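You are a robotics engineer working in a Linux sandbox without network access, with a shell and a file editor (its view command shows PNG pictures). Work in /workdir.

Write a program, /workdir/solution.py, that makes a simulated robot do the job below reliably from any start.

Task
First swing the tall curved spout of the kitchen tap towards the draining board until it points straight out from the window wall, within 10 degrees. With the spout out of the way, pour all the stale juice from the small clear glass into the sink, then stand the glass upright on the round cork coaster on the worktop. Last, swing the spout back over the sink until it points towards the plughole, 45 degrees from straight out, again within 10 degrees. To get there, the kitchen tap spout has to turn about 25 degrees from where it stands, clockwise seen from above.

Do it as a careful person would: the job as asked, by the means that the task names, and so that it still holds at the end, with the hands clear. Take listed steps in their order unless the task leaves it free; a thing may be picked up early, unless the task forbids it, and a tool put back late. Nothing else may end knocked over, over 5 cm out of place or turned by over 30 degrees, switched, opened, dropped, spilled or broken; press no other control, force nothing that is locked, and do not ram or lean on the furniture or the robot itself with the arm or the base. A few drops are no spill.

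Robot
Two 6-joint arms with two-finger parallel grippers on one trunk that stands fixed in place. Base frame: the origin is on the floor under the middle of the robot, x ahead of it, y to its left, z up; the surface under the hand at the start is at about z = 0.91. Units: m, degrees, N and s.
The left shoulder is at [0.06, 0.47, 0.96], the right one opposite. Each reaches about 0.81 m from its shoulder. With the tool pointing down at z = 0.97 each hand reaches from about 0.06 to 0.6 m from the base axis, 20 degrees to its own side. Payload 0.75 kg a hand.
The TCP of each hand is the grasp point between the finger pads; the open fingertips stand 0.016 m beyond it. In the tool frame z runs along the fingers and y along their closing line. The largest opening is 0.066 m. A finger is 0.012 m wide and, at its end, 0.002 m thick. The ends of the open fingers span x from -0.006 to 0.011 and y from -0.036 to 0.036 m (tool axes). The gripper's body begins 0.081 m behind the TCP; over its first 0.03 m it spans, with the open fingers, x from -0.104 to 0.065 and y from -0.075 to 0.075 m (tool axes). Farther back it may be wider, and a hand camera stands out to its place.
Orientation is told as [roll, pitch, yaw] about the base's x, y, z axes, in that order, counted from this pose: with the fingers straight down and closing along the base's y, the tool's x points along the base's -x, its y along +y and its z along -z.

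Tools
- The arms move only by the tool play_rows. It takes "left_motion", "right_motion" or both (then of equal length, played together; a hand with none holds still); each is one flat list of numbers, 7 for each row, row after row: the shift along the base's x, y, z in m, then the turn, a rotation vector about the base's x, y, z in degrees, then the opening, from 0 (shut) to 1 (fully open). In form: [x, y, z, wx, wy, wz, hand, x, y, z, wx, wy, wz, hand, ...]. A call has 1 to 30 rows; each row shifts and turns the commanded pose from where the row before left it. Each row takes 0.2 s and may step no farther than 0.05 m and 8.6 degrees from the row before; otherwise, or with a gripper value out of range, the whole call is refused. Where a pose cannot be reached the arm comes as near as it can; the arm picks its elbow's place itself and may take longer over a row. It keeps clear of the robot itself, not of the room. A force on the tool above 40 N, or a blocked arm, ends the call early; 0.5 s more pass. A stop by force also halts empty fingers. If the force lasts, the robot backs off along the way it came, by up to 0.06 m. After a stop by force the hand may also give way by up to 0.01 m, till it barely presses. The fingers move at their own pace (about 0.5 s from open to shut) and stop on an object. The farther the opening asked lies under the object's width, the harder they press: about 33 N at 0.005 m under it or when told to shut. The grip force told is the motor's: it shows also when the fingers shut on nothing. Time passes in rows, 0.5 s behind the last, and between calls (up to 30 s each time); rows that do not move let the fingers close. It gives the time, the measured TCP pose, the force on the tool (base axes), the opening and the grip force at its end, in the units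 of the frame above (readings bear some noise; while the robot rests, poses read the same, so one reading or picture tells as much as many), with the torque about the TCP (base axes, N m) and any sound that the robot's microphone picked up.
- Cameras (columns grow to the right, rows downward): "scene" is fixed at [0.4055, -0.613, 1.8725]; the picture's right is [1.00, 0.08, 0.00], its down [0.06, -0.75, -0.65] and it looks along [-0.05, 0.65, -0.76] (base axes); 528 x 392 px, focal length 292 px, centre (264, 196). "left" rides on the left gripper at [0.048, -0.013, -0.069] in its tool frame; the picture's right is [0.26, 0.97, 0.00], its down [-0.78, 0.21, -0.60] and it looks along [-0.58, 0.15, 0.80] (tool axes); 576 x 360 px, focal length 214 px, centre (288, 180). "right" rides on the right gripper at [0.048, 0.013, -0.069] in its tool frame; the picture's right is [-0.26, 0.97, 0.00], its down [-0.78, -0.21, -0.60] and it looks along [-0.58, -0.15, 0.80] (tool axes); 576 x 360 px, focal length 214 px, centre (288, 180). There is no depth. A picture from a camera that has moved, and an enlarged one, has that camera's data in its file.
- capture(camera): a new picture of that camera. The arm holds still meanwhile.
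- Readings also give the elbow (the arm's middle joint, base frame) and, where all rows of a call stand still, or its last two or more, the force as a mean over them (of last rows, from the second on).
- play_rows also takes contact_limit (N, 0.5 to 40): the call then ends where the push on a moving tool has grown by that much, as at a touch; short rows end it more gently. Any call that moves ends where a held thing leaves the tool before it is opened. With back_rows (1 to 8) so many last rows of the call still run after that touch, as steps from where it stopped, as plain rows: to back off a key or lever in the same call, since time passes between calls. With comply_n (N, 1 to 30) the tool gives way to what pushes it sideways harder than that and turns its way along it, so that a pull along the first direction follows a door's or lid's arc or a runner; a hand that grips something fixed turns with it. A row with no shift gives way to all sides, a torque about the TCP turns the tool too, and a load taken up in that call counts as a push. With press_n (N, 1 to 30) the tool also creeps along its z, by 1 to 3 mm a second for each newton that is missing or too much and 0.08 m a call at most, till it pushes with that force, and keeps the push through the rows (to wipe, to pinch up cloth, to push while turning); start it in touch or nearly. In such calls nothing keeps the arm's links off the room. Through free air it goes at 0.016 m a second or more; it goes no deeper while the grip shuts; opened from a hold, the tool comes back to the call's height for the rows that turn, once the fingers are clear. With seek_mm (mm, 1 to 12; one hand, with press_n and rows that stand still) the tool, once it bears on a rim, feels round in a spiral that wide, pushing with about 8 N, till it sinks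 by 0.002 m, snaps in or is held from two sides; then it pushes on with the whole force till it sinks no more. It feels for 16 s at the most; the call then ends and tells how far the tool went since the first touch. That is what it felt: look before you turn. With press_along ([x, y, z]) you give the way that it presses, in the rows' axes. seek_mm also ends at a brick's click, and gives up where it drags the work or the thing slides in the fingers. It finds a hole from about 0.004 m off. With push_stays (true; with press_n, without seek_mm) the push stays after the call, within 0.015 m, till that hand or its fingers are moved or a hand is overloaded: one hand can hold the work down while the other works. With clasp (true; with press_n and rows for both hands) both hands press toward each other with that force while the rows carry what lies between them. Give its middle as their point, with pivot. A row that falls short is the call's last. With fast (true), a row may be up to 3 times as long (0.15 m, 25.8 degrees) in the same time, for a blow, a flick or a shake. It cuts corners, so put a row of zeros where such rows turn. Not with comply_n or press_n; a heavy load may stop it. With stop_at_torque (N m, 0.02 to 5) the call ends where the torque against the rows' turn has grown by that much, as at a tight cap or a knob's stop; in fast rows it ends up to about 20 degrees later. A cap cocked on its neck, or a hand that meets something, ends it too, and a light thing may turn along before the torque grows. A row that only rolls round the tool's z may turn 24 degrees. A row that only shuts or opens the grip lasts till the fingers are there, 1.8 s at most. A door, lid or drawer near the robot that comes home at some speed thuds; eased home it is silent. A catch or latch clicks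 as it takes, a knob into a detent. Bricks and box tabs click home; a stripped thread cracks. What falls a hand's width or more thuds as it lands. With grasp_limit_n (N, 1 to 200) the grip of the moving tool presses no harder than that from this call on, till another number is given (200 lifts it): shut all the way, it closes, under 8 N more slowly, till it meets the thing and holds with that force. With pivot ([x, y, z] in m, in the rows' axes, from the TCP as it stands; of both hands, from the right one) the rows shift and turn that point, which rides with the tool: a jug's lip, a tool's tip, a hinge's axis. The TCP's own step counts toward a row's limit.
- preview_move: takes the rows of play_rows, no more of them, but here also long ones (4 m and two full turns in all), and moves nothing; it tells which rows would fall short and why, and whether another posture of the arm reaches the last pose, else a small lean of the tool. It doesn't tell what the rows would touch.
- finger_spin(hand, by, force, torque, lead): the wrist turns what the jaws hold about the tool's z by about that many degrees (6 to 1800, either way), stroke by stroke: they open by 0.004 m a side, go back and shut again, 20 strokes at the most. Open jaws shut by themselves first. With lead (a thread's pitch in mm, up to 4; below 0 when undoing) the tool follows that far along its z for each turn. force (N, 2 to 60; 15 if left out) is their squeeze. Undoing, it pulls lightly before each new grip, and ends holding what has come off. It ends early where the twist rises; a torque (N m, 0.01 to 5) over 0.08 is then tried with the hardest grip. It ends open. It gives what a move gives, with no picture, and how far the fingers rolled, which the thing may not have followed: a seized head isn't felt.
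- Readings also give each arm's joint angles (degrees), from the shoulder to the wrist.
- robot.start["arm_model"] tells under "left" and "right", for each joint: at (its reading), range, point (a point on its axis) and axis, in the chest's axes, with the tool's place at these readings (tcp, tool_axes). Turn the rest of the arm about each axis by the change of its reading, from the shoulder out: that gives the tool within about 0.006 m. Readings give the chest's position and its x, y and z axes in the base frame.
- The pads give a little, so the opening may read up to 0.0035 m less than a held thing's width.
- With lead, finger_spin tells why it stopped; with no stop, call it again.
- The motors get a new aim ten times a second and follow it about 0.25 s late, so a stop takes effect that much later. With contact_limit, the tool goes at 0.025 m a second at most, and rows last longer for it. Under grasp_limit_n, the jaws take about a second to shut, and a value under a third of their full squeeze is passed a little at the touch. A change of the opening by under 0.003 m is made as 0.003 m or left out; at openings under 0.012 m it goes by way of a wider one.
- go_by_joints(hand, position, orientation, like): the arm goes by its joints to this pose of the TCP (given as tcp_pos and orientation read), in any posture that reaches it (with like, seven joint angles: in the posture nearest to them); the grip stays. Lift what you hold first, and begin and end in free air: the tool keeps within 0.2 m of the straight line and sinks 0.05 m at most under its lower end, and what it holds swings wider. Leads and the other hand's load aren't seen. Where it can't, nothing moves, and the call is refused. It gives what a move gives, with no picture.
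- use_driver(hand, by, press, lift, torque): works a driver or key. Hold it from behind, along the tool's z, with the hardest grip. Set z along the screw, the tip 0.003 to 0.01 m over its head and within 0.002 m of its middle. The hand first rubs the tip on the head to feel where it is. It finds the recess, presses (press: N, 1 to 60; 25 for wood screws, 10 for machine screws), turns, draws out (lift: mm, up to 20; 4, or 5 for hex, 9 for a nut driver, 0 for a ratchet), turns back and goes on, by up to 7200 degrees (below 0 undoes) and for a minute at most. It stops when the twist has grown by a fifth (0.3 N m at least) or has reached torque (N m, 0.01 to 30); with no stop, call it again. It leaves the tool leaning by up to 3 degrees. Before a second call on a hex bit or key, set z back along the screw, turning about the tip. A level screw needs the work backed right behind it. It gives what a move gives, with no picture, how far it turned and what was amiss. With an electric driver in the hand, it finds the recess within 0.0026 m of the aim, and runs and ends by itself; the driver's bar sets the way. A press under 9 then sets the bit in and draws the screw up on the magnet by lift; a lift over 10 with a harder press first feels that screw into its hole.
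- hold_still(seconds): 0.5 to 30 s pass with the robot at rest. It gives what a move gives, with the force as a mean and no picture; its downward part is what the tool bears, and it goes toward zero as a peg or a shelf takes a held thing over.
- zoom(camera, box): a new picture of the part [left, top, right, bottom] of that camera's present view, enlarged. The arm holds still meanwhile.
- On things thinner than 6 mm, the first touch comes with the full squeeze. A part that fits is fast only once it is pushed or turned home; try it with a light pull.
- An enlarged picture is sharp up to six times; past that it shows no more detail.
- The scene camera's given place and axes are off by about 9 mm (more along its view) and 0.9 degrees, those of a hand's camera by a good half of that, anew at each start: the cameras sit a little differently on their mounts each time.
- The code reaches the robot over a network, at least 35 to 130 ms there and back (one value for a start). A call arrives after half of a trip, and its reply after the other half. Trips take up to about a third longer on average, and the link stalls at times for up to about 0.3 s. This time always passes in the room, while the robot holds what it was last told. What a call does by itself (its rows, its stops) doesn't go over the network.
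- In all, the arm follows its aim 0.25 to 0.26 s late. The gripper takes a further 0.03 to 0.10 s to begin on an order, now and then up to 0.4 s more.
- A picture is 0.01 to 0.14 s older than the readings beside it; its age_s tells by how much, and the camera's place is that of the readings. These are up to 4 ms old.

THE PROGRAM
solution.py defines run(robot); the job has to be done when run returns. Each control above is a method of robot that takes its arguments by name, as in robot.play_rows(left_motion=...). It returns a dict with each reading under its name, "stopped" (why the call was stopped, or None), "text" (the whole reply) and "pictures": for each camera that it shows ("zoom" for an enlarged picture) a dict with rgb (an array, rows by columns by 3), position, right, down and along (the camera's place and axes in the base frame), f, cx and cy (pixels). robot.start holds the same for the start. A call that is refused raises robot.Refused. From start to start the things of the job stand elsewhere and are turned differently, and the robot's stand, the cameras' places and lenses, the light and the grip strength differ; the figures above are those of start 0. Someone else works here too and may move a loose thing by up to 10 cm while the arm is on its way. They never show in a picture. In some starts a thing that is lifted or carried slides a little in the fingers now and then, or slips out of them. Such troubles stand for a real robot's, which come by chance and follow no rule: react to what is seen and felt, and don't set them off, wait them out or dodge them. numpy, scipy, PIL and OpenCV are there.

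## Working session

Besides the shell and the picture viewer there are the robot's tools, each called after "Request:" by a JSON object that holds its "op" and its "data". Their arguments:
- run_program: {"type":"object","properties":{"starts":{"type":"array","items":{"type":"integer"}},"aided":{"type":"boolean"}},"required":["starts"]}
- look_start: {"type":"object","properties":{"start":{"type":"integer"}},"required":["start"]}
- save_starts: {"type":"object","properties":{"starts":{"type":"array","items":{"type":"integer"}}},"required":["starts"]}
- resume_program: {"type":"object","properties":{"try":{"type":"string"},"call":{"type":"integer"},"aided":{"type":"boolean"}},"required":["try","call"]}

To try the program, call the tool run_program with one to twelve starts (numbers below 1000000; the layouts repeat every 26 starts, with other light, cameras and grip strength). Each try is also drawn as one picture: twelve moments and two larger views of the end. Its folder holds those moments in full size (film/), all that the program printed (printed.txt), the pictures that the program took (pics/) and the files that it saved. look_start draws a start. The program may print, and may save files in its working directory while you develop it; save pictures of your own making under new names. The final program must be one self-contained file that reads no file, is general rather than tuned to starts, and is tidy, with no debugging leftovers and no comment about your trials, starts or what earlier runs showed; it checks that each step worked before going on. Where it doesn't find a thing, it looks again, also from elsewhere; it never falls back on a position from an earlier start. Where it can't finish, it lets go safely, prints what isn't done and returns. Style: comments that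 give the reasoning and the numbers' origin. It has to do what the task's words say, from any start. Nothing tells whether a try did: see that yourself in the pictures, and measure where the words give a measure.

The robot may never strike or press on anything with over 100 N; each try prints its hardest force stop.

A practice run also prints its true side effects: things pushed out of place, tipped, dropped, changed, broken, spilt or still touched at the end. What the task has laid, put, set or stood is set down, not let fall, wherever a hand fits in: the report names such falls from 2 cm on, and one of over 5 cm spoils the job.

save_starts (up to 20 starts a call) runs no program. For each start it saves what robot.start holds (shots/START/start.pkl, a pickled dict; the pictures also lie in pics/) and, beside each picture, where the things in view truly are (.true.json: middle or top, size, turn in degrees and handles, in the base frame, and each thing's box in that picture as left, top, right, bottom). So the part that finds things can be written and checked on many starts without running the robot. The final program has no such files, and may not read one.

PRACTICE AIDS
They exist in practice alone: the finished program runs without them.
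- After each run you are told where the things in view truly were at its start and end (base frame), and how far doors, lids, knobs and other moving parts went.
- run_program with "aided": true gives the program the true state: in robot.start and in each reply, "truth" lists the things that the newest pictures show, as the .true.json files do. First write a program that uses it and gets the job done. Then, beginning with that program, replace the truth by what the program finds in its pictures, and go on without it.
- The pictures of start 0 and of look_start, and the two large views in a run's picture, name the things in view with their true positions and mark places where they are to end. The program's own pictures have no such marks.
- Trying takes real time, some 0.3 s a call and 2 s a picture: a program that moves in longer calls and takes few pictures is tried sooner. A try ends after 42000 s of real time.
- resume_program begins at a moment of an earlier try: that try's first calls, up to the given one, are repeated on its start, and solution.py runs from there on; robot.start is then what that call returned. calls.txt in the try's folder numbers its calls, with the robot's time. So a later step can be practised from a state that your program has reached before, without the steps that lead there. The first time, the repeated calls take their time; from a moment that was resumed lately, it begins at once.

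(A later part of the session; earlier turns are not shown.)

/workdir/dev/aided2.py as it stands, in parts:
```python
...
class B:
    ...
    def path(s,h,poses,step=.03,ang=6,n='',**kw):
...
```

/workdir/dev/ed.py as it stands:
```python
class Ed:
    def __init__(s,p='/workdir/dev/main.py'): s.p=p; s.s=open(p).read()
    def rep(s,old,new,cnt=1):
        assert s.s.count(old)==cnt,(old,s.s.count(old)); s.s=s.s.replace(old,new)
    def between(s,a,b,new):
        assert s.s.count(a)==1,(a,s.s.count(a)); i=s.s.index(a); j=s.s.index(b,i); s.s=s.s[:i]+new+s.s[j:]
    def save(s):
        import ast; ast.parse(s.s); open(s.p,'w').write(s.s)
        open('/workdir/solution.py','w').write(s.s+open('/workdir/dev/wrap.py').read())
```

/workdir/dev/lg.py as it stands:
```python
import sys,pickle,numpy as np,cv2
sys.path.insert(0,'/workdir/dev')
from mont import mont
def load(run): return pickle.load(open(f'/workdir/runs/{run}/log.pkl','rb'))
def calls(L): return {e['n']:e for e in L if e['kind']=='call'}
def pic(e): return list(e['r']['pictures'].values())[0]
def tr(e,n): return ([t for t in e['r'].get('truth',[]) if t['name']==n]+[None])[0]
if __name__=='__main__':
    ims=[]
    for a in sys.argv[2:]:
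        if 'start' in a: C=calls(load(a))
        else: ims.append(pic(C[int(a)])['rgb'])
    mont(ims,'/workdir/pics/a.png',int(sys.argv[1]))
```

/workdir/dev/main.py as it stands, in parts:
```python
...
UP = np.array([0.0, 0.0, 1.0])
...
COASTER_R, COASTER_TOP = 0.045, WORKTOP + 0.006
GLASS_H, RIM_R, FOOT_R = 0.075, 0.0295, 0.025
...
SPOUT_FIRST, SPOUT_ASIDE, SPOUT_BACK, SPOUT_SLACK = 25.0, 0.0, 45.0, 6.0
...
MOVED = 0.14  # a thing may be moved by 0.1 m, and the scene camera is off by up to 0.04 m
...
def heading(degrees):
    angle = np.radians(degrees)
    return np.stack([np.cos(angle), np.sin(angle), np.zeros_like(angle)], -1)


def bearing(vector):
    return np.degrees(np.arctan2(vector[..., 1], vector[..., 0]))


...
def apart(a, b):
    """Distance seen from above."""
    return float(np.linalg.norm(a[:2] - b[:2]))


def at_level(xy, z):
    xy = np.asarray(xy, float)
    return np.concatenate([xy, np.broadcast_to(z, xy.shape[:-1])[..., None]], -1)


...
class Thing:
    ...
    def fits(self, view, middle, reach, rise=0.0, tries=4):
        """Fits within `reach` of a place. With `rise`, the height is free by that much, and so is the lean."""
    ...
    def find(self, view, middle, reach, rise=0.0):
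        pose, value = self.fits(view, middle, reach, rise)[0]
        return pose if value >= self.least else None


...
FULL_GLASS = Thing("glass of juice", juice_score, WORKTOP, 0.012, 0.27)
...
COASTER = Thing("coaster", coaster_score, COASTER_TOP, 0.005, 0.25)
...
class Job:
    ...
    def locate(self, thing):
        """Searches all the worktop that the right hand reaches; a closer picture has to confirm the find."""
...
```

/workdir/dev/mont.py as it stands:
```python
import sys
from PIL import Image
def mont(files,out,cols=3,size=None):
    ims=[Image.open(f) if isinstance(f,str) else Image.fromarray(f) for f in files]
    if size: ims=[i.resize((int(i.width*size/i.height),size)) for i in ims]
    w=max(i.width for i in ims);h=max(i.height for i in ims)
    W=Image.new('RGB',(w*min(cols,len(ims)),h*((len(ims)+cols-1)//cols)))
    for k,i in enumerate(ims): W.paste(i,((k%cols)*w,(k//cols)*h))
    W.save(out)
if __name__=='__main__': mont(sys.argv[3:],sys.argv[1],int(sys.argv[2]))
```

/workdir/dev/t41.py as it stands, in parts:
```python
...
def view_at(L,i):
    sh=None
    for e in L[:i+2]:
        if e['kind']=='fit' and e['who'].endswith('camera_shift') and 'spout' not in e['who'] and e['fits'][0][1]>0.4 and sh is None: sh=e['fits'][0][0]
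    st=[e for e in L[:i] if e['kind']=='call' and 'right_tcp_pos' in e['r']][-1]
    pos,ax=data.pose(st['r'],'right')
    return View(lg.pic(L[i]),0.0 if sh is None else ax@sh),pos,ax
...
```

```bash
cd /workdir && cat dev/wrap.py && cat dev/t41.py | head -40 && cat dev/t48.py && ls runs 2>/dev/null | tail -30; ls
```

```text
# ---- dev logging wrapper
import pickle as _pk, time as _tm, traceback as _tb, sys as _sys
_run = run
_LOG = []
_TXT = []
def _who(skip=2):
    f = _sys._getframe(skip); names = []
    while f:
        n = f.f_code.co_name
        if f.f_globals is globals() and n not in ('<genexpr>', 'run', 'do', 'play', 'follow', 'call', 'deal_with_glass', 'w', '<module>', 'go', 'glide'): names.append(n)
        f = f.f_back
    return '/'.join(names[::-1])
class _Proxy:
    def __init__(s, r): s._r = r; s.start = r.start; s.Refused = r.Refused; s.n = 0; s.T = {}
    def __getattr__(s, name):
        def call(**kw):
            r = getattr(s._r, name)(**kw); s.n += 1; who = _who()
            _LOG.append(dict(kind='call', n=s.n, name=name, kw=kw, who=who, r=r))
            if name == 'play_rows':
                h = 'left' if 'left_motion' in kw else 'right'; rows = np.reshape(kw[h + '_motion'], (-1, 7))
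                extra = {k: v for k, v in r.items() if 'sound' in k and v}
                _TXT.append(f"{s.n} t{r['t']:.1f} {who} {h[0]} n{len(rows)} d{np.round(rows[:, :3].sum(0) * 1000).astype(int).tolist()} at{np.round(np.array(r[h + '_tcp_pos']) * 1000).astype(int).tolist()} F{np.round(r[h + '_force']).astype(int).tolist()} o{r[h + '_opening'] * 1000:.1f} g{r[h + '_grasp_force']:.0f} q{np.round(r[h + '_joint angles']).astype(int)[[1, 3, 4, 5]].tolist()} {r['stopped'] or ''} {extra or ''}")
                if r['stopped'] and 'left the tool' in r['stopped']:
                    q = s._r.capture(camera='scene'); _TXT.append('     after slip ' + str([(x['centre'], x['tilt']) for x in q.get('truth', []) if x['name'] == 'small glass']))
            else:
                t = {x['name']: x for x in r.get('truth', [])}; m = ''
                if 'small glass' in t: m += f" G{t['small glass']['centre']} tilt{t['small glass']['tilt']} z{t['small glass']['foot_top_z'][0]}"
                if 'coaster' in t: m += f" C{t['coaster']['centre'][:2]}"
                if 'kitchen tap spout' in t and 'spout' in who: m = f" S{t['kitchen tap spout']['now']}"
                _TXT.append(f"{s.n} {name} {kw.get('camera')} {who}{m}")
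            return r
        return call
_search = search
def search(*a, **k):
    t = _tm.process_time(); fits = _search(*a, **k); who = _who(); p = fits[0][0]
    others = [v for q, v in fits if np.linalg.norm((q - p)[:2]) > 0.015]
    _LOG.append(dict(kind='fit', who=who, fits=fits))
    _TXT.append(f"     fit {who.split('/', 1)[-1]} {[round(float(x), 4 if abs(x) < 1.5 else 1) for x in p]} {fits[0][1]:.2f} ({max(others + [0]):.2f}) {_tm.process_time() - t:.1f}s")
    return fits
def run(robot):
    _LOG.append(dict(kind='call', n=0, name='start', kw={}, who='start', r=robot.start))
    try: _run(_Proxy(robot))
    except Exception: _tb.print_exc()
    finally:
        _pk.dump(_LOG, open('log.pkl', 'wb')); open('log.txt', 'w').write('\n'.join(_TXT) + '\n')
import sys; sys.path.insert(0,'/workdir/dev')
from main import *
import lg,data,types
from mont import mont
def view_at(L,i):
    sh=None
    for e in L[:i+2]:
        if e['kind']=='fit' and e['who'].endswith('camera_shift') and 'spout' not in e['who'] and e['fits'][0][1]>0.4 and sh is None: sh=e['fits'][0][0]
    st=[e for e in L[:i] if e['kind']=='call' and 'right_tcp_pos' in e['r']][-1]
    pos,ax=data.pose(st['r'],'right')
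    return View(lg.pic(L[i]),0.0 if sh is None else ax@sh),pos,ax
if __name__=='__main__':
  ims=[]
  for run in sys.argv[1:]:
    L=lg.load(run)
    for i,e in enumerate(L):
        if e['kind']=='call' and e['name']=='capture' and e['kw']['camera']=='right' and 'stand_on_coaster' in e['who'] and 'locate' not in e['who']:
            v,pos,ax=view_at(L,i); t=lg.tr(e,'coaster')
            if t is None: print(run,e['n'],'no truth'); continue
            c=at_level(t['centre'][:2],COASTER_TOP)
            job=types.SimpleNamespace(right=types.SimpleNamespace(position=pos,axes=ax,tilt=45),glass=EMPTY_GLASS)
            g=Job.held_foot(job,v); v.cover(np.hstack(placed(empty_shape,g[None],v.eye))[0])
            fits=COASTER.fits(v,c+(0.013,-0.011,0),MOVED,rise=0.015); p,s=fits[0]
            oth=max([x for q,x in fits if apart(q,p)>0.015]+[0])
            old=[x for x in L[i+1:i+3] if x['kind']=='fit' and 'held' not in x['who']][0]['fits'][0]
            G=lg.tr(e,'small glass'); off=np.array(G['centre'][:2])-pos[:2]
            print(run,e['n'],'f',int(v.f),'rel',((c-pos)@tool_axes(bearing(ax[:,2]),0)[:,[2,1]]*1000).round(),'err',((p[:3]-c)*1000).round(),p[3:5].round(),f'{s:.2f} ({oth:.2f})','old',((old[0][:3]-c)*1000).round(),f'{old[1]:.2f}','shown',v.shows(placed(coaster_shape,p[None],v.eye)[0]).mean().round(2),'goff',(off*1000).round())
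            im=(v.rgb*(0.6+0.4*v.clear[...,None])).astype(np.uint8)
            for u in v.pixels(placed(coaster_shape,p[None],v.eye)[0][0]): cv2.circle(im,tuple(int(round(x)) for x in u),1,(255,0,0),-1)
            ims.append(cv2.resize(im,None,fx=0.6,fy=0.6,interpolation=cv2.INTER_AREA))
  mont(ims,'/workdir/pics/a.png',4)
import sys,glob; sys.path.insert(0,'/workdir/dev')
from main import *
import lg
from t41 import view_at
F=[];Tr=[]
for run in sorted(glob.glob('runs/009_*')+glob.glob('runs/012_*')):
    L=lg.load(run[5:])
    for i,e in enumerate(L):
        if e['kind']=='call' and e['name']=='zoom' and 'locate' in e['who']:
            cam=e['kw']['camera']; v=View(lg.pic(e)) if cam=='scene' else view_at(L,i)[0]
            g=at_level(L[i+1]['fits'][0][0][:2],COASTER_TOP); t=lg.tr(e,'coaster')
            p,s=COASTER.fits(v,g,0.02,0.01)[0]
            (Tr if t and apart(p,np.array(t['centre']))<0.06 else F).append((round(s,2),run[9:],e['n'],cam))
print('true',sorted(Tr)[:6],len(Tr)); print('false',sorted(F)[::-1][:8],len(F))
009_start25
009_start5
009_start9
010_start9
011_start9
012_start12
012_start13
012_start14
012_start17
012_start18
012_start19
012_start20
012_start22
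012_start23
012_start24
012_start5
012_start9
013_start9
014_start13
014_start17
014_start18
014_start20
014_start24
014_start40
014_start41
014_start42
014_start43
014_start44
014_start45
014_start46
dev
pics
runs
shots
solution.py
start0
tab.py
```

```bash
cd /workdir && cat dev/lg.py | head -30; cat > dev/t60.py <<'EOF'
import sys,glob; sys.path.insert(0,'/workdir/dev')
from main import *
import lg
from t41 import view_at
for run in sorted(glob.glob('runs/012_*')+glob.glob('runs/014_*')):
    L=lg.load(run[5:]); out=[]
    for i,e in enumerate(L):
        if e['kind']=='call' and e['name']=='capture' and e['kw']['camera']=='right' and e['who'].endswith('sight_coaster/look'):
            t=lg.tr(e,'coaster')
            f=[x for x in L[i+1:i+3] if x['kind']=='fit' and 'sight_coaster' in x['who'] and 'camera_shift' not in x['who']]
            if not f: continue
            p,s=f[0]['fits'][0]
            out.append(f"{s:.2f}/"+(f"{apart(p,np.array(t['centre']))*1000:.0f}" if t else 'nv'))
    print(run[5:],' '.join(out))
EOF
python dev/t60.py
```

```text
import sys,pickle,numpy as np,cv2
sys.path.insert(0,'/workdir/dev')
from mont import mont
def load(run): return pickle.load(open(f'/workdir/runs/{run}/log.pkl','rb'))
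def calls(L): return {e['n']:e for e in L if e['kind']=='call'}
def pic(e): return list(e['r']['pictures'].values())[0]
def tr(e,n): return ([t for t in e['r'].get('truth',[]) if t['name']==n]+[None])[0]
if __name__=='__main__':
    ims=[]
    for a in sys.argv[2:]:
        if 'start' in a: C=calls(load(a))
        else: ims.append(pic(C[int(a)])['rgb'])
    mont(ims,'/workdir/pics/a.png',int(sys.argv[1]))
012_start12 
012_start13 
012_start14 
012_start17 
012_start18 
012_start19 
012_start20 
012_start22 
012_start23 
012_start24 
012_start5 
012_start9 
014_start13 0.33/12 0.44/2
014_start17 0.43/3
014_start18 0.37/7 0.39/12 0.40/15 0.43/8
014_start20 0.33/8 0.38/2
014_start24 0.41/9 0.44/5
014_start40 0.44/3 0.35/3
014_start41 0.55/5 0.41/9
014_start42 0.41/12
014_start43 0.59/3
014_start44 0.24/173 0.32/141 0.33/235 0.20/237 0.55/7 0.37/7
014_start45 0.44/5
014_start46 0.39/3 0.46/3
```

```bash
cd /workdir && grep -n "sight_coaster" runs/014_start44/log.txt | grep -v " r n" | cut -c1-200; grep -n "sight_coaster" runs/014_start18/log.txt | grep -v " r n" | cut -c1-200; grep -n "glass_is_on" runs/014_start18/log.txt | grep -v " r n" | cut -c1-200
```

```text
72:54 capture right stand_glass/sight_coaster/look G[0.413, -0.254, 0.993] tilt2 z0.954 C[0.503, -0.274]
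73:     fit sight_coaster/find/fits [0.6323, -0.3886, 0.9154, -2.6, 0.9172, 0.04] 0.24 (0.23) 0.9s
74:55 capture scene stand_glass/sight_coaster/locate/scene_view G[0.413, -0.254, 0.993] tilt2 z0.954 C[0.503, -0.274]
75:     fit sight_coaster/locate/fits [0.4974, -0.2922, 0.916, 0.0, 0.0, 0.04] 0.51 (0.29) 0.2s
76:56 zoom scene stand_glass/sight_coaster/locate/enlarged G[0.413, -0.254, 0.993] tilt2 z0.954 C[0.503, -0.274]
77:     fit sight_coaster/locate/fits [0.4999, -0.2827, 0.9215, -0.12, 0.64, 0.04] 0.58 (0.00) 0.3s
79:58 capture right stand_glass/sight_coaster/look G[0.364, -0.258, 0.995] tilt2 z0.956 C[0.503, -0.274]
80:     fit sight_coaster/find/fits [0.6375, -0.3155, 0.9118, 2.3, 1.0, 0.04] 0.32 (0.27) 0.8s
85:63 capture right stand_glass/sight_coaster/look G[0.56, -0.267, 0.989] tilt2 z0.95 C[0.503, -0.274]
86:     fit sight_coaster/find/fits [0.7339, -0.228, 0.9037, 3.7, 3.6, 0.04] 0.33 (0.32) 0.9s
90:67 capture right stand_glass/sight_coaster/look G[0.654, -0.183, 0.989] tilt2 z0.95 C[0.503, -0.274]
91:     fit sight_coaster/find/fits [0.7391, -0.2592, 0.9124, -2.8, 2.0, 0.04] 0.20 (0.18) 0.8s
92:68 capture scene stand_glass/sight_coaster/locate/scene_view G[0.654, -0.183, 0.989] tilt2 z0.95 C[0.503, -0.274]
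93:     fit sight_coaster/locate/fits [0.4986, -0.2947, 0.916, 0.0, 0.0, 0.04] 0.56 (0.34) 0.2s
94:69 zoom scene stand_glass/sight_coaster/locate/enlarged G[0.654, -0.183, 0.989] tilt2 z0.95 C[0.503, -0.274]
95:     fit sight_coaster/locate/fits [0.4997, -0.2836, 0.9209, -0.12, 0.52, 0.04] 0.56 (0.00) 0.4s
102:76 capture right stand_glass/sight_coaster/look G[0.403, -0.389, 0.996] tilt2 z0.957 C[0.503, -0.274]
103:     fit sight_coaster/find/fits [0.5093, -0.278, 0.9087, 1.5, 2.5, 0.04] 0.55 (0.00) 0.9s
107:80 capture right stand_glass/sight_coaster/look G[0.426, -0.242, 0.989] tilt2 z0.95 C[0.503, -0.274]
108:     fit sight_coaster/find/fits [0.4999, -0.2806, 0.9061, 1.8, 3.5, 0.04] 0.37 (0.22) 0.8s
70:51 capture right stand_glass/sight_coaster/look G[0.427, -0.238, 0.993] tilt2 z0.954 C[0.503, -0.274]
71:     fit sight_coaster/find/fits [0.499, -0.2793, 0.9039, 2.0, 3.4, 0.04] 0.37 (0.00) 1.0s
124:96 capture right stand_glass/sight_coaster/look G[0.415, -0.245, 0.995] tilt1 z0.957 C[0.503, -0.274]
125:     fit sight_coaster/find/fits [0.4924, -0.2784, 0.9065, 1.6, 2.6, 0.04] 0.39 (0.00) 0.9s
176:139 capture right stand_glass/sight_coaster/look G[0.405, -0.245, 0.994] tilt0 z0.956 C[0.503, -0.275]
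177:     fit sight_coaster/find/fits [0.4886, -0.279, 0.9082, 0.4057, 2.6, 0.04] 0.40 (0.00) 0.9s
227:181 capture right stand_glass/sight_coaster/look G[0.402, -0.242, 0.995] tilt0 z0.957 C[0.503, -0.275]
228:     fit sight_coaster/find/fits [0.5019, -0.2833, 0.901, 1.7, 3.5, 0.04] 0.43 (0.42) 0.9s
94:73 zoom scene glass_is_on_coaster/enlarged G[0.488, -0.281, 0.954] tilt0 z0.916 C[0.503, -0.274]
147:117 zoom scene glass_is_on_coaster/enlarged G[0.487, -0.277, 0.954] tilt0 z0.916 C[0.503, -0.274]
199:160 zoom scene glass_is_on_coaster/enlarged G[0.486, -0.276, 0.954] tilt0 z0.916 C[0.503, -0.275]
250:202 zoom scene glass_is_on_coaster/enlarged G[0.5, -0.28, 0.954] tilt0 z0.916 C[0.503, -0.275]
```

```bash
cd /workdir && python dev/lg.py 3 014_start44 54 58 76 80 014_start18 51 96
```

```text
(no output)
```

View /workdir/pics/a.png

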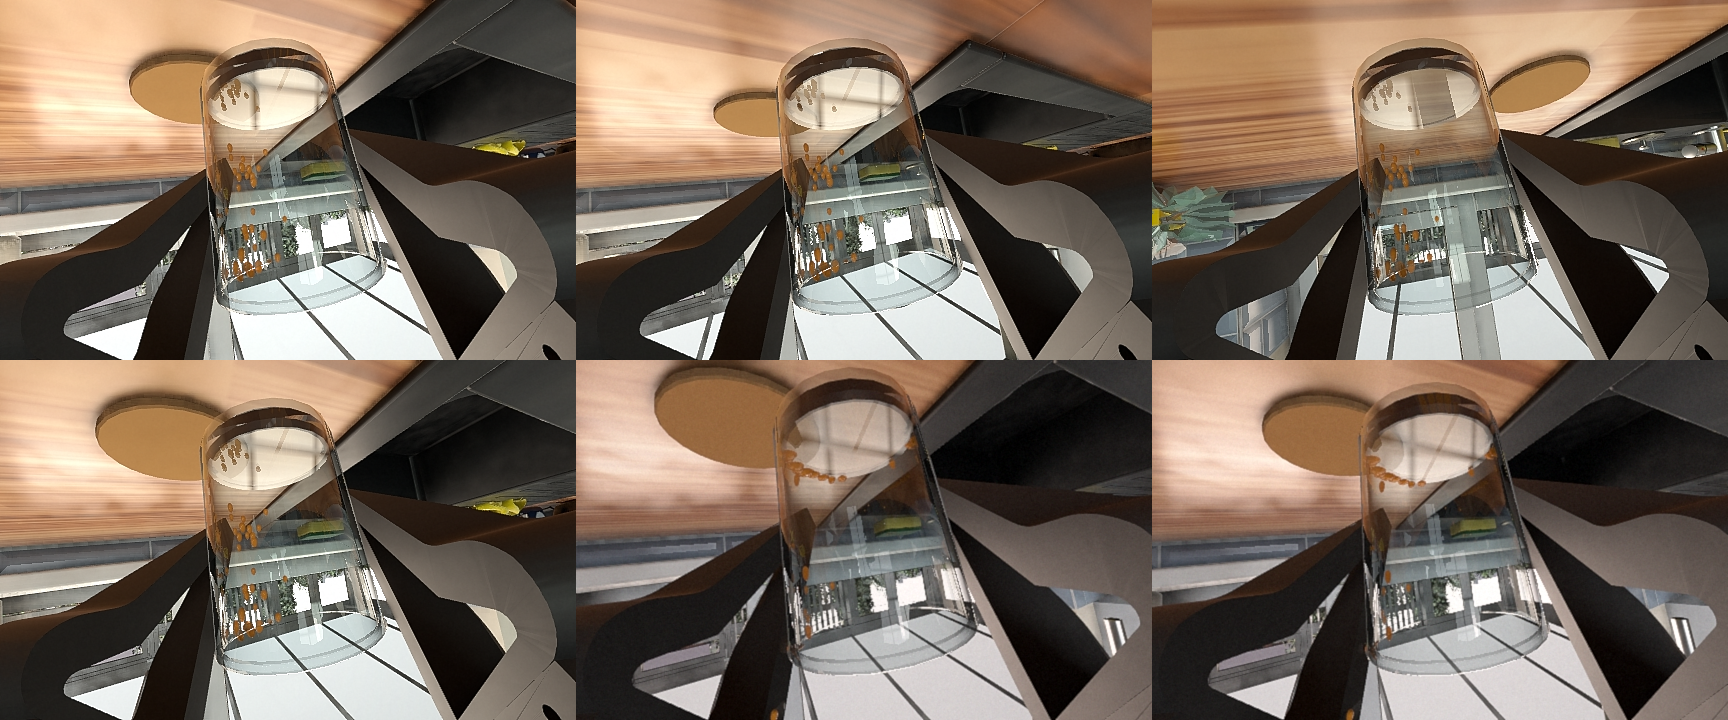

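```bash
cd /workdir && cat > dev/t61.py <<'EOF'
import sys,glob; sys.path.insert(0,'/workdir/dev')
from main import *
import lg
from t41 import view_at
F=[];T=[]
for run in sorted(glob.glob('runs/012_*')+glob.glob('runs/014_*')):
    L=lg.load(run[5:]); C=None
    for i,e in enumerate(L):
        if e['kind']!='call': continue
        t=lg.tr(e,'coaster')
        if t: C=at_level(t['centre'][:2],COASTER_TOP)
        if not(e['name']=='capture' and e['kw']['camera']=='right') or 'locate' in e['who']: continue
        if 'close_in' in e['who'] or 'coaster' in e['who']:
            v,pos,ax=view_at(L,i)
            a=heading(bearing(ax[:,2])); l=np.cross(UP,a)
            if 'close_in' in e['who']:
                if not(0.925<pos[2]<0.975): continue
                for aside,back in ((0.085,0.05),(-0.08,0.11)):
                    g=at_level((pos+back*a-aside*l)[:2],COASTER_TOP)
                    if apart(g,C)>0.15:
                        p,s=COASTER.fits(v,g,0.06,0.015)[0]; F.append((round(s,2),aside,run[5:],e['n']))
            elif 'glass_is_on' not in e['who'] and apart(pos,C)<0.16:
                p,s=COASTER.fits(v,C+(0.02,-0.02,0),0.06,0.015)[0]; T.append((round(s,2),round(apart(p,C)*1000),run[5:],e['n']))
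            v._maps.clear()
print('true',sorted(T)[:10],len(T)); print('true worst err',sorted(T,key=lambda x:-x[1])[:6])
for a in (0.085,-0.08): print('false',a,[x for x in sorted(F)[::-1] if x[1]==a][:6],len(F))
EOF
time python dev/t61.py
```

```text
true [(0.1, 109, '014_start44', 63), (0.3, 1, '012_start20', 51), (0.31, 8, '014_start44', 54), (0.33, 9, '014_start20', 55), (0.33, 12, '014_start13', 58), (0.34, 4, '014_start40', 58), (0.37, 7, '012_start24', 79), (0.37, 7, '014_start18', 51), (0.37, 7, '014_start44', 80), (0.37, 12, '014_start44', 58)] 55
true worst err [(0.1, 109, '014_start44', 63), (0.39, 22, '012_start13', 57), (0.46, 16, '012_start13', 108), (0.42, 16, '014_start18', 181), (0.4, 15, '014_start18', 139), (0.4, 14, '012_start12', 50)]
false 0.085 [(0.17, 0.085, '012_start24', 58), (0.16, 0.085, '014_start24', 35), (0.16, 0.085, '012_start24', 33), (0.16, 0.085, '012_start22', 36), (0.15, 0.085, '012_start22', 33), (0.12, 0.085, '014_start41', 31)] 98
false -0.08 [(0.31, -0.08, '012_start12', 35), (0.3, -0.08, '014_start13', 39), (0.29, -0.08, '014_start42', 34), (0.28, -0.08, '012_start13', 39), (0.27, -0.08, '014_start46', 33), (0.26, -0.08, '014_start13', 37)] 98
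real	1m10.154s
user	1m8.770s
sys	0m2.766s
```

```bash
cd /workdir && cp dev/main.py dev/main_014.py && python - <<'EOF'
import sys; sys.path.insert(0,'dev')
from ed import Ed
e=Ed()
e.rep('''        near = (0.07, 0.05)  # on the left: the camera is turned to the right, and has the whole coaster in view
        offset, farther = near, itertools.cycle([(0.1, 0.09), (-0.08, 0.11)])
''','''        near = (0.085, 0.05)  # on the left: the camera is turned to the right, and has the whole coaster in view
        offset, farther = near, itertools.cycle([(-0.08, 0.11), (0.12, 0.09)])
''')
e.rep('''            pose = COASTER.find(view, self.coaster, MOVED, rise=0.015)
            if pose is None:
''','''            # Farther off, wood grain passes for the flat outline; a coaster that was moved is searched for anew.
            pose = COASTER.find(view, self.coaster, 0.06, rise=0.015)
            if pose is None:
''')
e.rep('''        spot = self.coaster
        if not plain''','''        spot = self.coaster + self.aim
        if not plain''')
e.rep('''        self.spout, self.glass = SPOUT_FIRST, FULL_GLASS
''','''        self.spout, self.glass = SPOUT_FIRST, FULL_GLASS
        self.aim = np.zeros(3)  # how far off the coaster's middle to aim, after a miss
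''')
e.rep('''                    return apart(glass, coaster) < COASTER_R - FOOT_R - 0.003
        return False
''','''                    # Part of a miss is the hand's own error, which would come again; so half is made up for.
                    self.aim -= at_level(np.clip(glass[:2] - coaster[:2], -0.02, 0.02), 0.0) / 2
                    return apart(glass, coaster) < COASTER_R - FOOT_R - 0.003
        self.coaster = self.locate(COASTER)  # it may have been moved at the last moment
        return False
''')
e.save()
EOF
tail -3 solution.py; python -c "import ast;ast.parse(open('/workdir/solution.py').read())"
```

```text
    except Exception: _tb.print_exc()
    finally:
        _pk.dump(_LOG, open('log.pkl', 'wb')); open('log.txt', 'w').write('\n'.join(_TXT) + '\n')
```

Request:
{"op": "run_program", "data": {"starts": [18,44,47,48,49,50,51,52], "aided": true}}

```text
start 18: the program ran to its end; ended at 132 s after 90 calls; force stops 0; side effects: none; picture: runs/015_start18/film.png
truly, at the start (base frame, m): kitchen tap spout middle [0.696, 0.309, 1.279], turned to 25.0 degrees (shut 0.0, open 60.0); small glass middle [0.344, -0.235, 0.948], turned 128.0 degrees; kitchen sink top [0.56, 0.098, 0.748], turned -90.0 degrees; coaster middle [0.503, -0.274, 0.913], turned -66.0 degrees; cutlery top drawer middle [0.476, -0.458, 0.779], slid to 0.0 (shut 0.0, open 0.42); dish cloth middle [0.667, 0.489, 0.932], its own corners [[0.576, 0.519, 0.918], [0.657, 0.452, 0.918], [0.791, 0.464, 0.918], [0.705, 0.522, 0.957]], 28% lying open
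truly, at the end (base frame, m): kitchen tap spout middle [0.712, 0.286, 1.279], turned to 44.6 degrees (shut 0.0, open 60.0); small glass middle [0.496, -0.279, 0.954], turned 106.0 degrees; kitchen sink top [0.56, 0.098, 0.748], turned -90.0 degrees; coaster middle [0.503, -0.274, 0.913], turned -66.0 degrees; cutlery top drawer middle [0.476, -0.458, 0.779], slid to 0.0 (shut 0.0, open 0.42); dish cloth middle [0.667, 0.489, 0.932], its own corners [[0.576, 0.519, 0.918], [0.657, 0.452, 0.918], [0.791, 0.464, 0.918], [0.705, 0.522, 0.957]], 28% lying open
truly, parts that move: kitchen tap spout turns from 0 (shut) to 60 (open) degrees: 25 at the start, 2.1 to 44.7 on the way, 44.6 at the end; cutlery top drawer slides from 0 (shut) to 420 (open) mm: 0 at the start, 0 to 0 on the way, 0 at the end; kitchen tap lever turns from 0 (shut) to 40 (open) degrees: 0 at the start, 0 to 0 on the way, 0 at the end
Done: the juice is poured out, the glass is on the coaster and the spout is back over the sink.

start 44: the program ran to its end; ended at 127 s after 88 calls; force stops 0; side effects: none; picture: runs/015_start44/film.png
truly, at the start (base frame, m): kitchen tap spout middle [0.696, 0.309, 1.279], turned to 25.0 degrees (shut 0.0, open 60.0); small glass middle [0.344, -0.235, 0.948], turned 128.0 degrees; kitchen sink top [0.56, 0.098, 0.748], turned -90.0 degrees; coaster middle [0.503, -0.274, 0.913], turned -66.0 degrees; cutlery top drawer middle [0.476, -0.458, 0.779], slid to 0.0 (shut 0.0, open 0.42); dish cloth middle [0.667, 0.489, 0.932], its own corners [[0.576, 0.519, 0.918], [0.657, 0.452, 0.918], [0.791, 0.464, 0.918], [0.705, 0.522, 0.957]], 28% lying open
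truly, at the end (base frame, m): kitchen tap spout middle [0.714, 0.284, 1.279], turned to 46.5 degrees (shut 0.0, open 60.0); small glass middle [0.492, -0.277, 0.954], turned 110.0 degrees; kitchen sink top [0.56, 0.098, 0.748], turned -90.0 degrees; coaster middle [0.503, -0.274, 0.913], turned -66.0 degrees; cutlery top drawer middle [0.476, -0.458, 0.779], slid to 0.0 (shut 0.0, open 0.42)
truly, parts that move: kitchen tap spout turns from 0 (shut) to 60 (open) degrees: 25 at the start, 2.6 to 46.5 on the way, 46.5 at the end; cutlery top drawer slides from 0 (shut) to 420 (open) mm: 0 at the start, 0 to 0 on the way, 0 at the end; kitchen tap lever turns from 0 (shut) to 40 (open) degrees: 0 at the start, 0 to 0 on the way, 0 at the end
Done: the juice is poured out, the glass is on the coaster and the spout is back over the sink.

start 47: the program ran to its end; ended at 137 s after 90 calls; force stops 0; side effects: none; picture: runs/015_start47/film.png
truly, at the start (base frame, m): kitchen tap spout middle [0.696, 0.309, 1.279], turned to 25.0 degrees (shut 0.0, open 60.0); small glass middle [0.298, -0.152, 0.948], turned 81.0 degrees; kitchen sink top [0.56, 0.098, 0.748], turned -90.0 degrees; coaster middle [0.483, -0.236, 0.913], turned 33.0 degrees; cutlery top drawer middle [0.476, -0.458, 0.779], slid to 0.0 (shut 0.0, open 0.42); dish cloth middle [0.667, 0.489, 0.932], its own corners [[0.576, 0.519, 0.918], [0.657, 0.452, 0.918], [0.791, 0.464, 0.918], [0.705, 0.522, 0.957]], 28% lying open
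truly, at the end (base frame, m): kitchen tap spout middle [0.712, 0.286, 1.279], turned to 44.8 degrees (shut 0.0, open 60.0); small glass middle [0.485, -0.237, 0.954], turned 55.0 degrees; kitchen sink top [0.56, 0.098, 0.748], turned -90.0 degrees; coaster middle [0.483, -0.236, 0.913], turned 33.0 degrees; cutlery top drawer middle [0.476, -0.458, 0.779], slid to 0.0 (shut 0.0, open 0.42)
truly, parts that move: kitchen tap spout turns from 0 (shut) to 60 (open) degrees: 25 at the start, 3 to 44.8 on the way, 44.8 at the end; cutlery top drawer slides from 0 (shut) to 420 (open) mm: 0 at the start, 0 to 0 on the way, 0 at the end; kitchen tap lever turns from 0 (shut) to 40 (open) degrees: 0 at the start, 0 to 0 on the way, 0 at the end
Done: the juice is poured out, the glass is on the coaster and the spout is back over the sink.

start 48: the program ran to its end; ended at 134 s after 88 calls; force stops 0; side effects: none; picture: runs/015_start48/film.png
truly, at the start (base frame, m): kitchen tap spout middle [0.696, 0.309, 1.279], turned to 25.0 degrees (shut 0.0, open 60.0); small glass middle [0.325, -0.08, 0.948], turned -173.0 degrees; kitchen sink top [0.56, 0.098, 0.748], turned -90.0 degrees; coaster middle [0.5, -0.36, 0.913], turned 121.0 degrees; cutlery top drawer middle [0.476, -0.458, 0.779], slid to 0.0 (shut 0.0, open 0.42); dish cloth middle [0.667, 0.489, 0.932], its own corners [[0.576, 0.519, 0.918], [0.657, 0.452, 0.918], [0.791, 0.464, 0.918], [0.705, 0.522, 0.957]], 28% lying open
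truly, at the end (base frame, m): kitchen tap spout middle [0.71, 0.289, 1.279], turned to 42.2 degrees (shut 0.0, open 60.0); small glass middle [0.499, -0.36, 0.954], turned 145.0 degrees; kitchen sink top [0.56, 0.098, 0.748], turned -90.0 degrees; coaster middle [0.5, -0.36, 0.913], turned 121.0 degrees; cutlery top drawer middle [0.476, -0.458, 0.779], slid to 0.0 (shut 0.0, open 0.42); dish cloth middle [0.667, 0.489, 0.932], its own corners [[0.576, 0.519, 0.918], [0.657, 0.452, 0.918], [0.791, 0.464, 0.918], [0.705, 0.522, 0.957]], 28% lying open
truly, parts that move: kitchen tap spout turns from 0 (shut) to 60 (open) degrees: 25 at the start, -1.9 to 42.2 on the way, 42.2 at the end; cutlery top drawer slides from 0 (shut) to 420 (open) mm: 0 at the start, 0 to 0 on the way, 0 at the end; kitchen tap lever turns from 0 (shut) to 40 (open) degrees: 0 at the start, 0 to 0 on the way, 0 at the end; cutlery second drawer slides from 0 (shut) to 420 (open) mm: 0 at the start, 0 to 0 on the way, 0 at the end
Done: the juice is poured out, the glass is on the coaster and the spout is back over the sink.

start 49: the program ran to its end; ended at 135 s after 89 calls; force stops 0; side effects: none; picture: runs/015_start49/film.png
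truly, at the start (base frame, m): kitchen tap spout middle [0.696, 0.309, 1.279], turned to 25.0 degrees (shut 0.0, open 60.0); small glass middle [0.315, -0.218, 0.948], turned -125.0 degrees; kitchen sink top [0.56, 0.098, 0.748], turned -90.0 degrees; coaster middle [0.414, -0.237, 0.913], turned -18.0 degrees; cutlery top drawer middle [0.476, -0.458, 0.779], slid to 0.0 (shut 0.0, open 0.42); dish cloth middle [0.667, 0.489, 0.932], its own corners [[0.576, 0.519, 0.918], [0.657, 0.452, 0.918], [0.791, 0.464, 0.918], [0.705, 0.522, 0.957]], 28% lying open
truly, at the end (base frame, m): kitchen tap spout middle [0.71, 0.289, 1.279], turned to 42.0 degrees (shut 0.0, open 60.0); small glass middle [0.411, -0.237, 0.954], turned -137.0 degrees; kitchen sink top [0.56, 0.098, 0.748], turned -90.0 degrees; coaster middle [0.414, -0.237, 0.913], turned -18.0 degrees; cutlery top drawer middle [0.476, -0.458, 0.779], slid to 0.0 (shut 0.0, open 0.42); dish cloth middle [0.667, 0.489, 0.932], its own corners [[0.576, 0.519, 0.918], [0.657, 0.452, 0.918], [0.791, 0.464, 0.918], [0.705, 0.522, 0.957]], 28% lying open
truly, parts that move: kitchen tap spout turns from 0 (shut) to 60 (open) degrees: 25 at the start, -0.7 to 42 on the way, 42 at the end; cutlery top drawer slides from 0 (shut) to 420 (open) mm: 0 at the start, 0 to 0 on the way, 0 at the end; kitchen tap lever turns from 0 (shut) to 40 (open) degrees: 0 at the start, 0 to 0 on the way, 0 at the end; cutlery second drawer slides from 0 (shut) to 420 (open) mm: 0 at the start, 0 to 0 on the way, 0 at the end
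Done: the juice is poured out, the glass is on the coaster and the spout is back over the sink.

start 50: the program ran to its end; ended at 140 s after 93 calls; force stops 0; side effects: none; picture: runs/015_start50/film.png
truly, at the start (base frame, m): kitchen tap spout middle [0.696, 0.309, 1.279], turned to 25.0 degrees (shut 0.0, open 60.0); small glass middle [0.303, -0.205, 0.948], turned -42.0 degrees; kitchen sink top [0.56, 0.098, 0.748], turned -90.0 degrees; coaster middle [0.368, -0.398, 0.913], turned 25.0 degrees; cutlery top drawer middle [0.476, -0.458, 0.779], slid to 0.0 (shut 0.0, open 0.42); dish cloth middle [0.667, 0.489, 0.932], its own corners [[0.576, 0.519, 0.918], [0.657, 0.452, 0.918], [0.791, 0.464, 0.918], [0.705, 0.522, 0.957]], 28% lying open
truly, at the end (base frame, m): kitchen tap spout middle [0.71, 0.288, 1.279], turned to 42.7 degrees (shut 0.0, open 60.0); small glass middle [0.363, -0.399, 0.954], turned -72.0 degrees; kitchen sink top [0.56, 0.098, 0.748], turned -90.0 degrees; coaster middle [0.368, -0.398, 0.913], turned 25.0 degrees; cutlery top drawer middle [0.476, -0.458, 0.779], slid to 0.0 (shut 0.0, open 0.42); dish cloth middle [0.667, 0.489, 0.932], its own corners [[0.576, 0.519, 0.918], [0.657, 0.452, 0.918], [0.791, 0.464, 0.918], [0.705, 0.522, 0.957]], 28% lying open
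truly, parts that move: kitchen tap spout turns from 0 (shut) to 60 (open) degrees: 25 at the start, 1.9 to 42.7 on the way, 42.7 at the end; cutlery top drawer slides from 0 (shut) to 420 (open) mm: 0 at the start, 0 to 0 on the way, 0 at the end; kitchen tap lever turns from 0 (shut) to 40 (open) degrees: 0 at the start, 0 to 0 on the way, 0 at the end; cutlery second drawer slides from 0 (shut) to 420 (open) mm: 0 at the start, 0 to 0 on the way, 0 at the end
Done: the juice is poured out, the glass is on the coaster and the spout is back over the sink.

start 51: the program ran to its end; ended at 129 s after 89 calls; force stops 0; side effects: none; picture: runs/015_start51/film.png
truly, at the start (base frame, m): kitchen tap spout middle [0.696, 0.309, 1.279], turned to 25.0 degrees (shut 0.0, open 60.0); small glass middle [0.322, -0.223, 0.948], turned -63.0 degrees; kitchen sink top [0.56, 0.098, 0.748], turned -90.0 degrees; coaster middle [0.356, -0.395, 0.913], turned -115.0 degrees; cutlery top drawer middle [0.476, -0.458, 0.779], slid to 0.0 (shut 0.0, open 0.42); dish cloth middle [0.667, 0.489, 0.932], its own corners [[0.576, 0.519, 0.918], [0.657, 0.452, 0.918], [0.791, 0.464, 0.918], [0.705, 0.522, 0.957]], 28% lying open
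truly, at the end (base frame, m): kitchen tap spout middle [0.711, 0.287, 1.279], turned to 43.4 degrees (shut 0.0, open 60.0); small glass middle [0.354, -0.4, 0.954], turned -94.0 degrees; kitchen sink top [0.56, 0.098, 0.748], turned -90.0 degrees; coaster middle [0.356, -0.395, 0.913], turned -115.0 degrees; cutlery top drawer middle [0.476, -0.458, 0.779], slid to 0.0 (shut 0.0, open 0.42); dish cloth middle [0.667, 0.489, 0.932], its own corners [[0.576, 0.519, 0.918], [0.657, 0.452, 0.918], [0.791, 0.464, 0.918], [0.705, 0.522, 0.957]], 28% lying open
truly, parts that move: kitchen tap spout turns from 0 (shut) to 60 (open) degrees: 25 at the start, 2.5 to 43.4 on the way, 43.4 at the end; cutlery top drawer slides from 0 (shut) to 420 (open) mm: 0 at the start, 0 to 0 on the way, 0 at the end; kitchen tap lever turns from 0 (shut) to 40 (open) degrees: 0 at the start, 0 to 0 on the way, 0 at the end
Done: the juice is poured out, the glass is on the coaster and the spout is back over the sink.

start 52: the program ran to its end; ended at 175 s after 130 calls; force stops 0; side effects: none; picture: runs/015_start52/film.png
truly, at the start (base frame, m): kitchen tap spout middle [0.696, 0.309, 1.279], turned to 25.0 degrees (shut 0.0, open 60.0); small glass middle [0.359, -0.223, 0.948], turned 163.0 degrees; kitchen sink top [0.56, 0.098, 0.748], turned -90.0 degrees; coaster middle [0.503, -0.347, 0.913], turned -178.0 degrees; cutlery top drawer middle [0.476, -0.458, 0.779], slid to 0.0 (shut 0.0, open 0.42); dish cloth middle [0.667, 0.489, 0.932], its own corners [[0.576, 0.519, 0.918], [0.657, 0.452, 0.918], [0.791, 0.464, 0.918], [0.705, 0.522, 0.957]], 28% lying open
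truly, at the end (base frame, m): kitchen tap spout middle [0.712, 0.287, 1.279], turned to 44.0 degrees (shut 0.0, open 60.0); small glass middle [0.514, -0.345, 0.954], turned 136.0 degrees; kitchen sink top [0.56, 0.098, 0.748], turned -90.0 degrees; coaster middle [0.503, -0.347, 0.913], turned -178.0 degrees; cutlery top drawer middle [0.476, -0.458, 0.779], slid to 0.0 (shut 0.0, open 0.42); dish cloth middle [0.667, 0.489, 0.932], its own corners [[0.576, 0.519, 0.918], [0.657, 0.452, 0.918], [0.791, 0.464, 0.918], [0.705, 0.522, 0.957]], 28% lying open
truly, parts that move: kitchen tap spout turns from 0 (shut) to 60 (open) degrees: 25 at the start, 3 to 44 on the way, 44 at the end; cutlery top drawer slides from 0 (shut) to 420 (open) mm: 0 at the start, 0 to 0 on the way, 0 at the end; kitchen tap lever turns from 0 (shut) to 40 (open) degrees: 0 at the start, 0 to 0 on the way, 0 at the end; cutlery second drawer slides from 0 (shut) to 420 (open) mm: 0 at the start, 0 to 0 on the way, 0 at the end
Done: the juice is poured out, the glass is on the coaster and the spout is back over the sink.
```

```bash
cd /workdir && grep -E "stand_glass|glass_is_on|held_glass|slip" runs/015_start52/log.txt | cut -c1-210 | head -48
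```

```text
     fit juice_is_left/held_glass [-0.0022, 0.002, 3.4] 0.63 (0.00) 0.5s
47 t73.9 stand_glass/sight_coaster/carry r n5 d[-8, -52, 12] at[431, -19, 990] F[13, 18, -1] o51.8 g31 q[21, 83, 0, 35]  
48 t75.4 stand_glass/sight_coaster/carry r n5 d[-7, -53, -3] at[426, -73, 992] F[14, 14, -1] o51.8 g31 q[13, 96, 0, 31]  
49 t77.0 stand_glass/sight_coaster/carry r n5 d[-10, -51, -5] at[415, -124, 991] F[12, 12, -1] o51.8 g31 q[5, 107, 0, 27]  
50 t78.6 stand_glass/sight_coaster/carry r n5 d[-8, -53, -4] at[408, -177, 990] F[11, 11, -2] o51.8 g31 q[-2, 116, 0, 25]  
51 t80.2 stand_glass/sight_coaster/carry r n5 d[-9, -52, -3] at[398, -230, 990] F[12, 9, -1] o51.8 g31 q[-9, 124, 1, 24]  
52 t81.7 stand_glass/sight_coaster/carry r n5 d[-8, -51, -2] at[390, -281, 991] F[11, 8, -1] o51.8 g32 q[-17, 133, -1, 19]  
53 capture right stand_glass/sight_coaster/look G[0.388, -0.28, 0.991] tilt1 z0.953 C[0.503, -0.347]
54 t83.6 stand_glass/sight_coaster/carry r n3 d[32, -14, -4] at[420, -298, 993] F[-10, -6, -4] o51.8 g31 q[-14, 130, 0, 17]  
55 capture right stand_glass/sight_coaster/look G[0.417, -0.297, 0.993] tilt1 z0.954 C[0.503, -0.347]
     fit held_glass [0.0112, 0.009, -11.9] 0.42 (0.39) 0.4s
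56 t85.9 stand_glass/set_down/carry r n4 d[37, -27, -6] at[454, -325, 985] F[-11, -2, -1] o51.8 g31 q[-9, 127, 0, 16]  
57 t87.5 stand_glass/set_down/carry r n5 d[39, -28, 2] at[494, -352, 989] F[-13, -3, -4] o51.8 g31 q[0, 111, 0, 36]  
58 t88.5 stand_glass/set_down/lower r n2 d[-1, -1, -4] at[496, -353, 988] F[-3, 0, 3] o51.8 g31 q[0, 111, 0, 36]  
59 t89.5 stand_glass/set_down/lower r n2 d[0, 0, -4] at[497, -353, 986] F[-1, 1, 5] o51.8 g32 q[0, 111, 0, 35]  
60 t90.5 stand_glass/set_down/lower r n2 d[0, 0, -4] at[497, -353, 981] F[0, 0, 5] o51.8 g31 q[0, 112, 0, 34]  
61 t91.5 stand_glass/set_down/lower r n2 d[-4, 0, -4] at[492, -354, 973] F[6, 0, 4] o51.8 g31 q[1, 113, 0, 33]  
62 t92.4 stand_glass/set_down/lower r n2 d[1, 1, -4] at[494, -353, 973] F[2, -2, 5] o51.8 g31 q[1, 113, 0, 32]  
63 t93.4 stand_glass/set_down/lower r n2 d[0, 0, -4] at[493, -353, 970] F[1, 0, 5] o51.8 g31 q[1, 114, 0, 32]  
64 t94.4 stand_glass/set_down/lower r n2 d[0, 0, -4] at[492, -353, 966] F[1, 0, 6] o51.8 g30 q[1, 114, 0, 31]  
65 t95.4 stand_glass/set_down/lower r n2 d[0, 0, -4] at[493, -353, 962] F[2, -1, 4] o51.8 g31 q[1, 114, 0, 30]  
66 t96.3 stand_glass/set_down/lower r n2 d[0, 0, -4] at[492, -353, 958] F[1, 0, 6] o51.8 g31 q[2, 115, 0, 29]  
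67 t97.3 stand_glass/set_down/lower r n2 d[0, 0, -4] at[494, -353, 958] F[-2, -2, 8] o51.8 g31 q[2, 115, -1, 28]  
68 t98.3 stand_glass/set_down/lower r n2 d[0, 0, -4] at[495, -352, 957] F[-1, 0, 13] o51.8 g31 q[2, 115, -1, 28]  
69 t99.3 stand_glass/set_down/lower r n2 d[0, 0, 13] at[493, -353, 957] F[-5, -2, -2] o51.7 g31 q[2, 115, -1, 29]  
70 t101.1 stand_glass/set_down/grip r n3 d[0, 0, 0] at[493, -353, 957] F[3, -1, 2] o65.8 g0 q[2, 115, -1, 29]  
71 t102.8 stand_glass/set_down/withdraw r n6 d[-48, -13, 50] at[448, -365, 1002] F[14, 3, 0] o65.8 g0 q[-10, 118, 0, 38]  
72 t103.8 stand_glass/set_down/withdraw r n2 d[0, 0, 48] at[446, -364, 1046] F[2, 1, -8] o65.8 g0 q[-10, 109, 1, 52]  
73 t106.0 glass_is_on_coaster/park r n8 d[-146, -106, 113] at[305, -468, 1165] F[2, 1, -6] o65.8 g0 q[-18, 89, 0, 110]  
74 zoom scene glass_is_on_coaster/enlarged G[0.479, -0.355, 0.954] tilt0 z0.916 C[0.503, -0.347]
75 t107.1 glass_is_on_coaster/park r n1 d[-5, -2, -7] at[300, -470, 1164] F[11, 2, 10] o65.8 g0 q[-19, 90, 0, 110]  
93 t125.1 stand_glass/sight_coaster/carry r n4 d[-29, 31, -1] at[457, -326, 995] F[15, 4, -3] o52.5 g33 q[-9, 125, 1, 18]  
94 t126.5 stand_glass/sight_coaster/carry r n4 d[-34, 31, -8] at[422, -296, 987] F[14, 6, -2] o52.5 g33 q[-12, 130, -1, 18]  
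95 capture right stand_glass/sight_coaster/look G[0.42, -0.294, 0.985] tilt0 z0.947 C[0.503, -0.347]
     fit held_glass [0.0005, -0.0013, -0.9375] 0.53 (0.00) 0.4s
96 t129.0 stand_glass/set_down/carry r n5 d[46, -26, 1] at[463, -320, 994] F[-12, -3, -2] o52.5 g33 q[-8, 124, 2, 18]  
97 t130.6 stand_glass/set_down/carry r n5 d[51, -28, -6] at[514, -349, 989] F[-13, -3, -4] o52.5 g33 q[0, 116, 0, 19]  
98 t131.7 stand_glass/set_down/lower r n2 d[0, 1, -4] at[515, -348, 985] F[-8, -4, 2] o52.5 g33 q[0, 116, -1, 19]  
99 t132.7 stand_glass/set_down/lower r n2 d[-1, 1, -4] at[517, -347, 985] F[-2, -2, 4] o52.5 g33 q[1, 116, -2, 18]  
100 t133.6 stand_glass/set_down/lower r n2 d[0, 0, -4] at[517, -347, 981] F[2, -2, 6] o52.5 g33 q[1, 116, -2, 17]  
101 t134.6 stand_glass/set_down/lower r n2 d[-3, -1, -4] at[514, -347, 975] F[3, -1, 5] o52.5 g33 q[1, 118, -3, 16]  
102 t135.6 stand_glass/set_down/lower r n2 d[1, 0, -4] at[514, -347, 973] F[2, -1, 7] o52.5 g33 q[1, 118, -3, 16]  
103 t136.6 stand_glass/set_down/lower r n2 d[0, 0, -4] at[514, -347, 969] F[0, 2, 6] o52.5 g33 q[2, 118, -3, 15]  
104 t137.6 stand_glass/set_down/lower r n2 d[0, -1, -4] at[514, -347, 966] F[2, -2, 6] o52.5 g33 q[2, 118, -3, 14]  
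105 t138.5 stand_glass/set_down/lower r n2 d[0, -1, -4] at[514, -347, 962] F[0, 2, 6] o52.5 g33 q[2, 119, -2, 14]  
106 t139.5 stand_glass/set_down/lower r n2 d[0, 0, -4] at[515, -347, 958] F[0, 2, 6] o52.5 g32 q[3, 119, -2, 13]  
107 t140.5 stand_glass/set_down/lower r n2 d[-1, -1, -4] at[515, -348, 957] F[0, 2, 10] o52.5 g33 q[3, 120, -2, 12]  
108 t141.5 stand_glass/set_down/lower r n2 d[-1, 0, -4] at[515, -348, 957] F[0, 0, 12] o52.5 g32 q[3, 120, -2, 11]  
```

```bash
cd /workdir && grep -E "spout" runs/015_start48/log.txt | cut -c1-200 | head -30
```

```text
4 zoom scene swing_spout/see_spout/enlarged S25.0
     fit see_spout/find_tap [0.8162, 0.3221, 1.2078, 26.0] 0.44 (0.37) 1.7s
5 t6.8 swing_spout/range_spout l n13 d[195, -195, 62] at[496, 278, 1221] F[1, -1, 7] o65.9 g0 q[-10, 100, -70, 40]  
6 capture left swing_spout/range_spout/look S25.0
     fit range_spout/look/view/camera_shift [0.004, 0.0041, 0.0013] 0.48 (0.30) 0.0s
     fit range_spout/sight_spout [0.6256, 0.2569, 1.2248, 1.9, 0.0, 0.0] 0.48 (0.00) 0.3s
7 t8.8 swing_spout/range_spout l n4 d[0, -93, -1] at[496, 184, 1214] F[-7, 12, -8] o65.9 g0 q[3, 87, -72, 50]  
8 capture left swing_spout/range_spout/look S25.0
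     fit range_spout/sight_spout [0.6256, 0.2754, 1.23, 0.675, 0.0, 0.0] 0.18 (0.12) 0.3s
9 t10.4 swing_spout/grip_spout l n3 d[59, 45, 6] at[553, 226, 1220] F[-12, 9, -7] o65.9 g0 q[5, 83, -68, 42]  
10 capture left swing_spout/grip_spout/look S25.0
     fit grip_spout/sight_spout [0.6256, 0.2632, 1.2235, -0.45, 0.0, 0.0] 0.50 (0.00) 0.3s
11 t13.1 swing_spout/grip_spout l n8 d[78, 37, 0] at[632, 263, 1218] F[-16, 7, -7] o65.9 g0 q[14, 71, -57, 34]  
12 t14.7 swing_spout/grip_spout/grip l n3 d[0, 0, 0] at[632, 262, 1219] F[-10, 4, 0] o9.2 g22 q[14, 71, -57, 33]  
13 t17.8 swing_spout/turn_spout l n12 d[-20, 80, 0] at[618, 339, 1217] F[18, -10, 9] o9.2 g22 q[5, 83, -50, 24]  
14 t18.8 swing_spout/turn_spout l n2 d[0, 4, 0] at[618, 342, 1216] F[17, -10, 8] o9.2 g22 q[5, 83, -50, 24]  
15 t21.5 swing_spout/leave_spout/grip l n3 d[0, 0, 0] at[618, 343, 1216] F[2, 0, 2] o65.9 g0 q[5, 83, -50, 24]  
16 t23.4 swing_spout/leave_spout l n6 d[-120, 1, 0] at[499, 347, 1216] F[12, -4, 5] o65.9 g0 q[-16, 106, -61, 29]  
17 t26.6 swing_spout/leave_spout/park l n13 d[-199, 123, -59] at[292, 471, 1169] F[-2, -1, -1] o65.9 g0 q[-21, 90, 0, 110]  
18 zoom scene swing_spout/see_spout/enlarged S-0.5
     fit see_spout/find_tap [0.8162, 0.3221, 1.2078, -1.3864] 0.33 (0.00) 0.3s
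74 zoom scene swing_spout/see_spout/enlarged S-0.5
     fit see_spout/find_tap [0.8162, 0.3221, 1.2078, -1.8] 0.34 (0.00) 0.3s
75 t111.8 swing_spout/range_spout l n13 d[182, -97, 51] at[475, 378, 1220] F[1, -1, 6] o65.9 g0 q[-23, 111, -54, 27]  
76 capture left swing_spout/range_spout/look S-0.5
     fit range_spout/sight_spout [0.6043, 0.346, 1.2208, 1.9, 0.0, 0.0] 0.49 (0.00) 0.3s
77 t113.7 swing_spout/range_spout l n4 d[-1, -93, 0] at[474, 287, 1213] F[-8, 9, -7] o65.9 g0 q[-14, 105, -70, 41]  
78 capture left swing_spout/range_spout/look S-0.5
     fit range_spout/sight_spout [0.6043, 0.359, 1.23, 0.825, 0.0, 0.0] 0.34 (0.00) 0.3s
79 t115.4 swing_spout/grip_spout l n3 d[41, 58, 7] at[514, 341, 1219] F[-11, 4, -7] o65.9 g0 q[-13, 104, -62, 28]  
```

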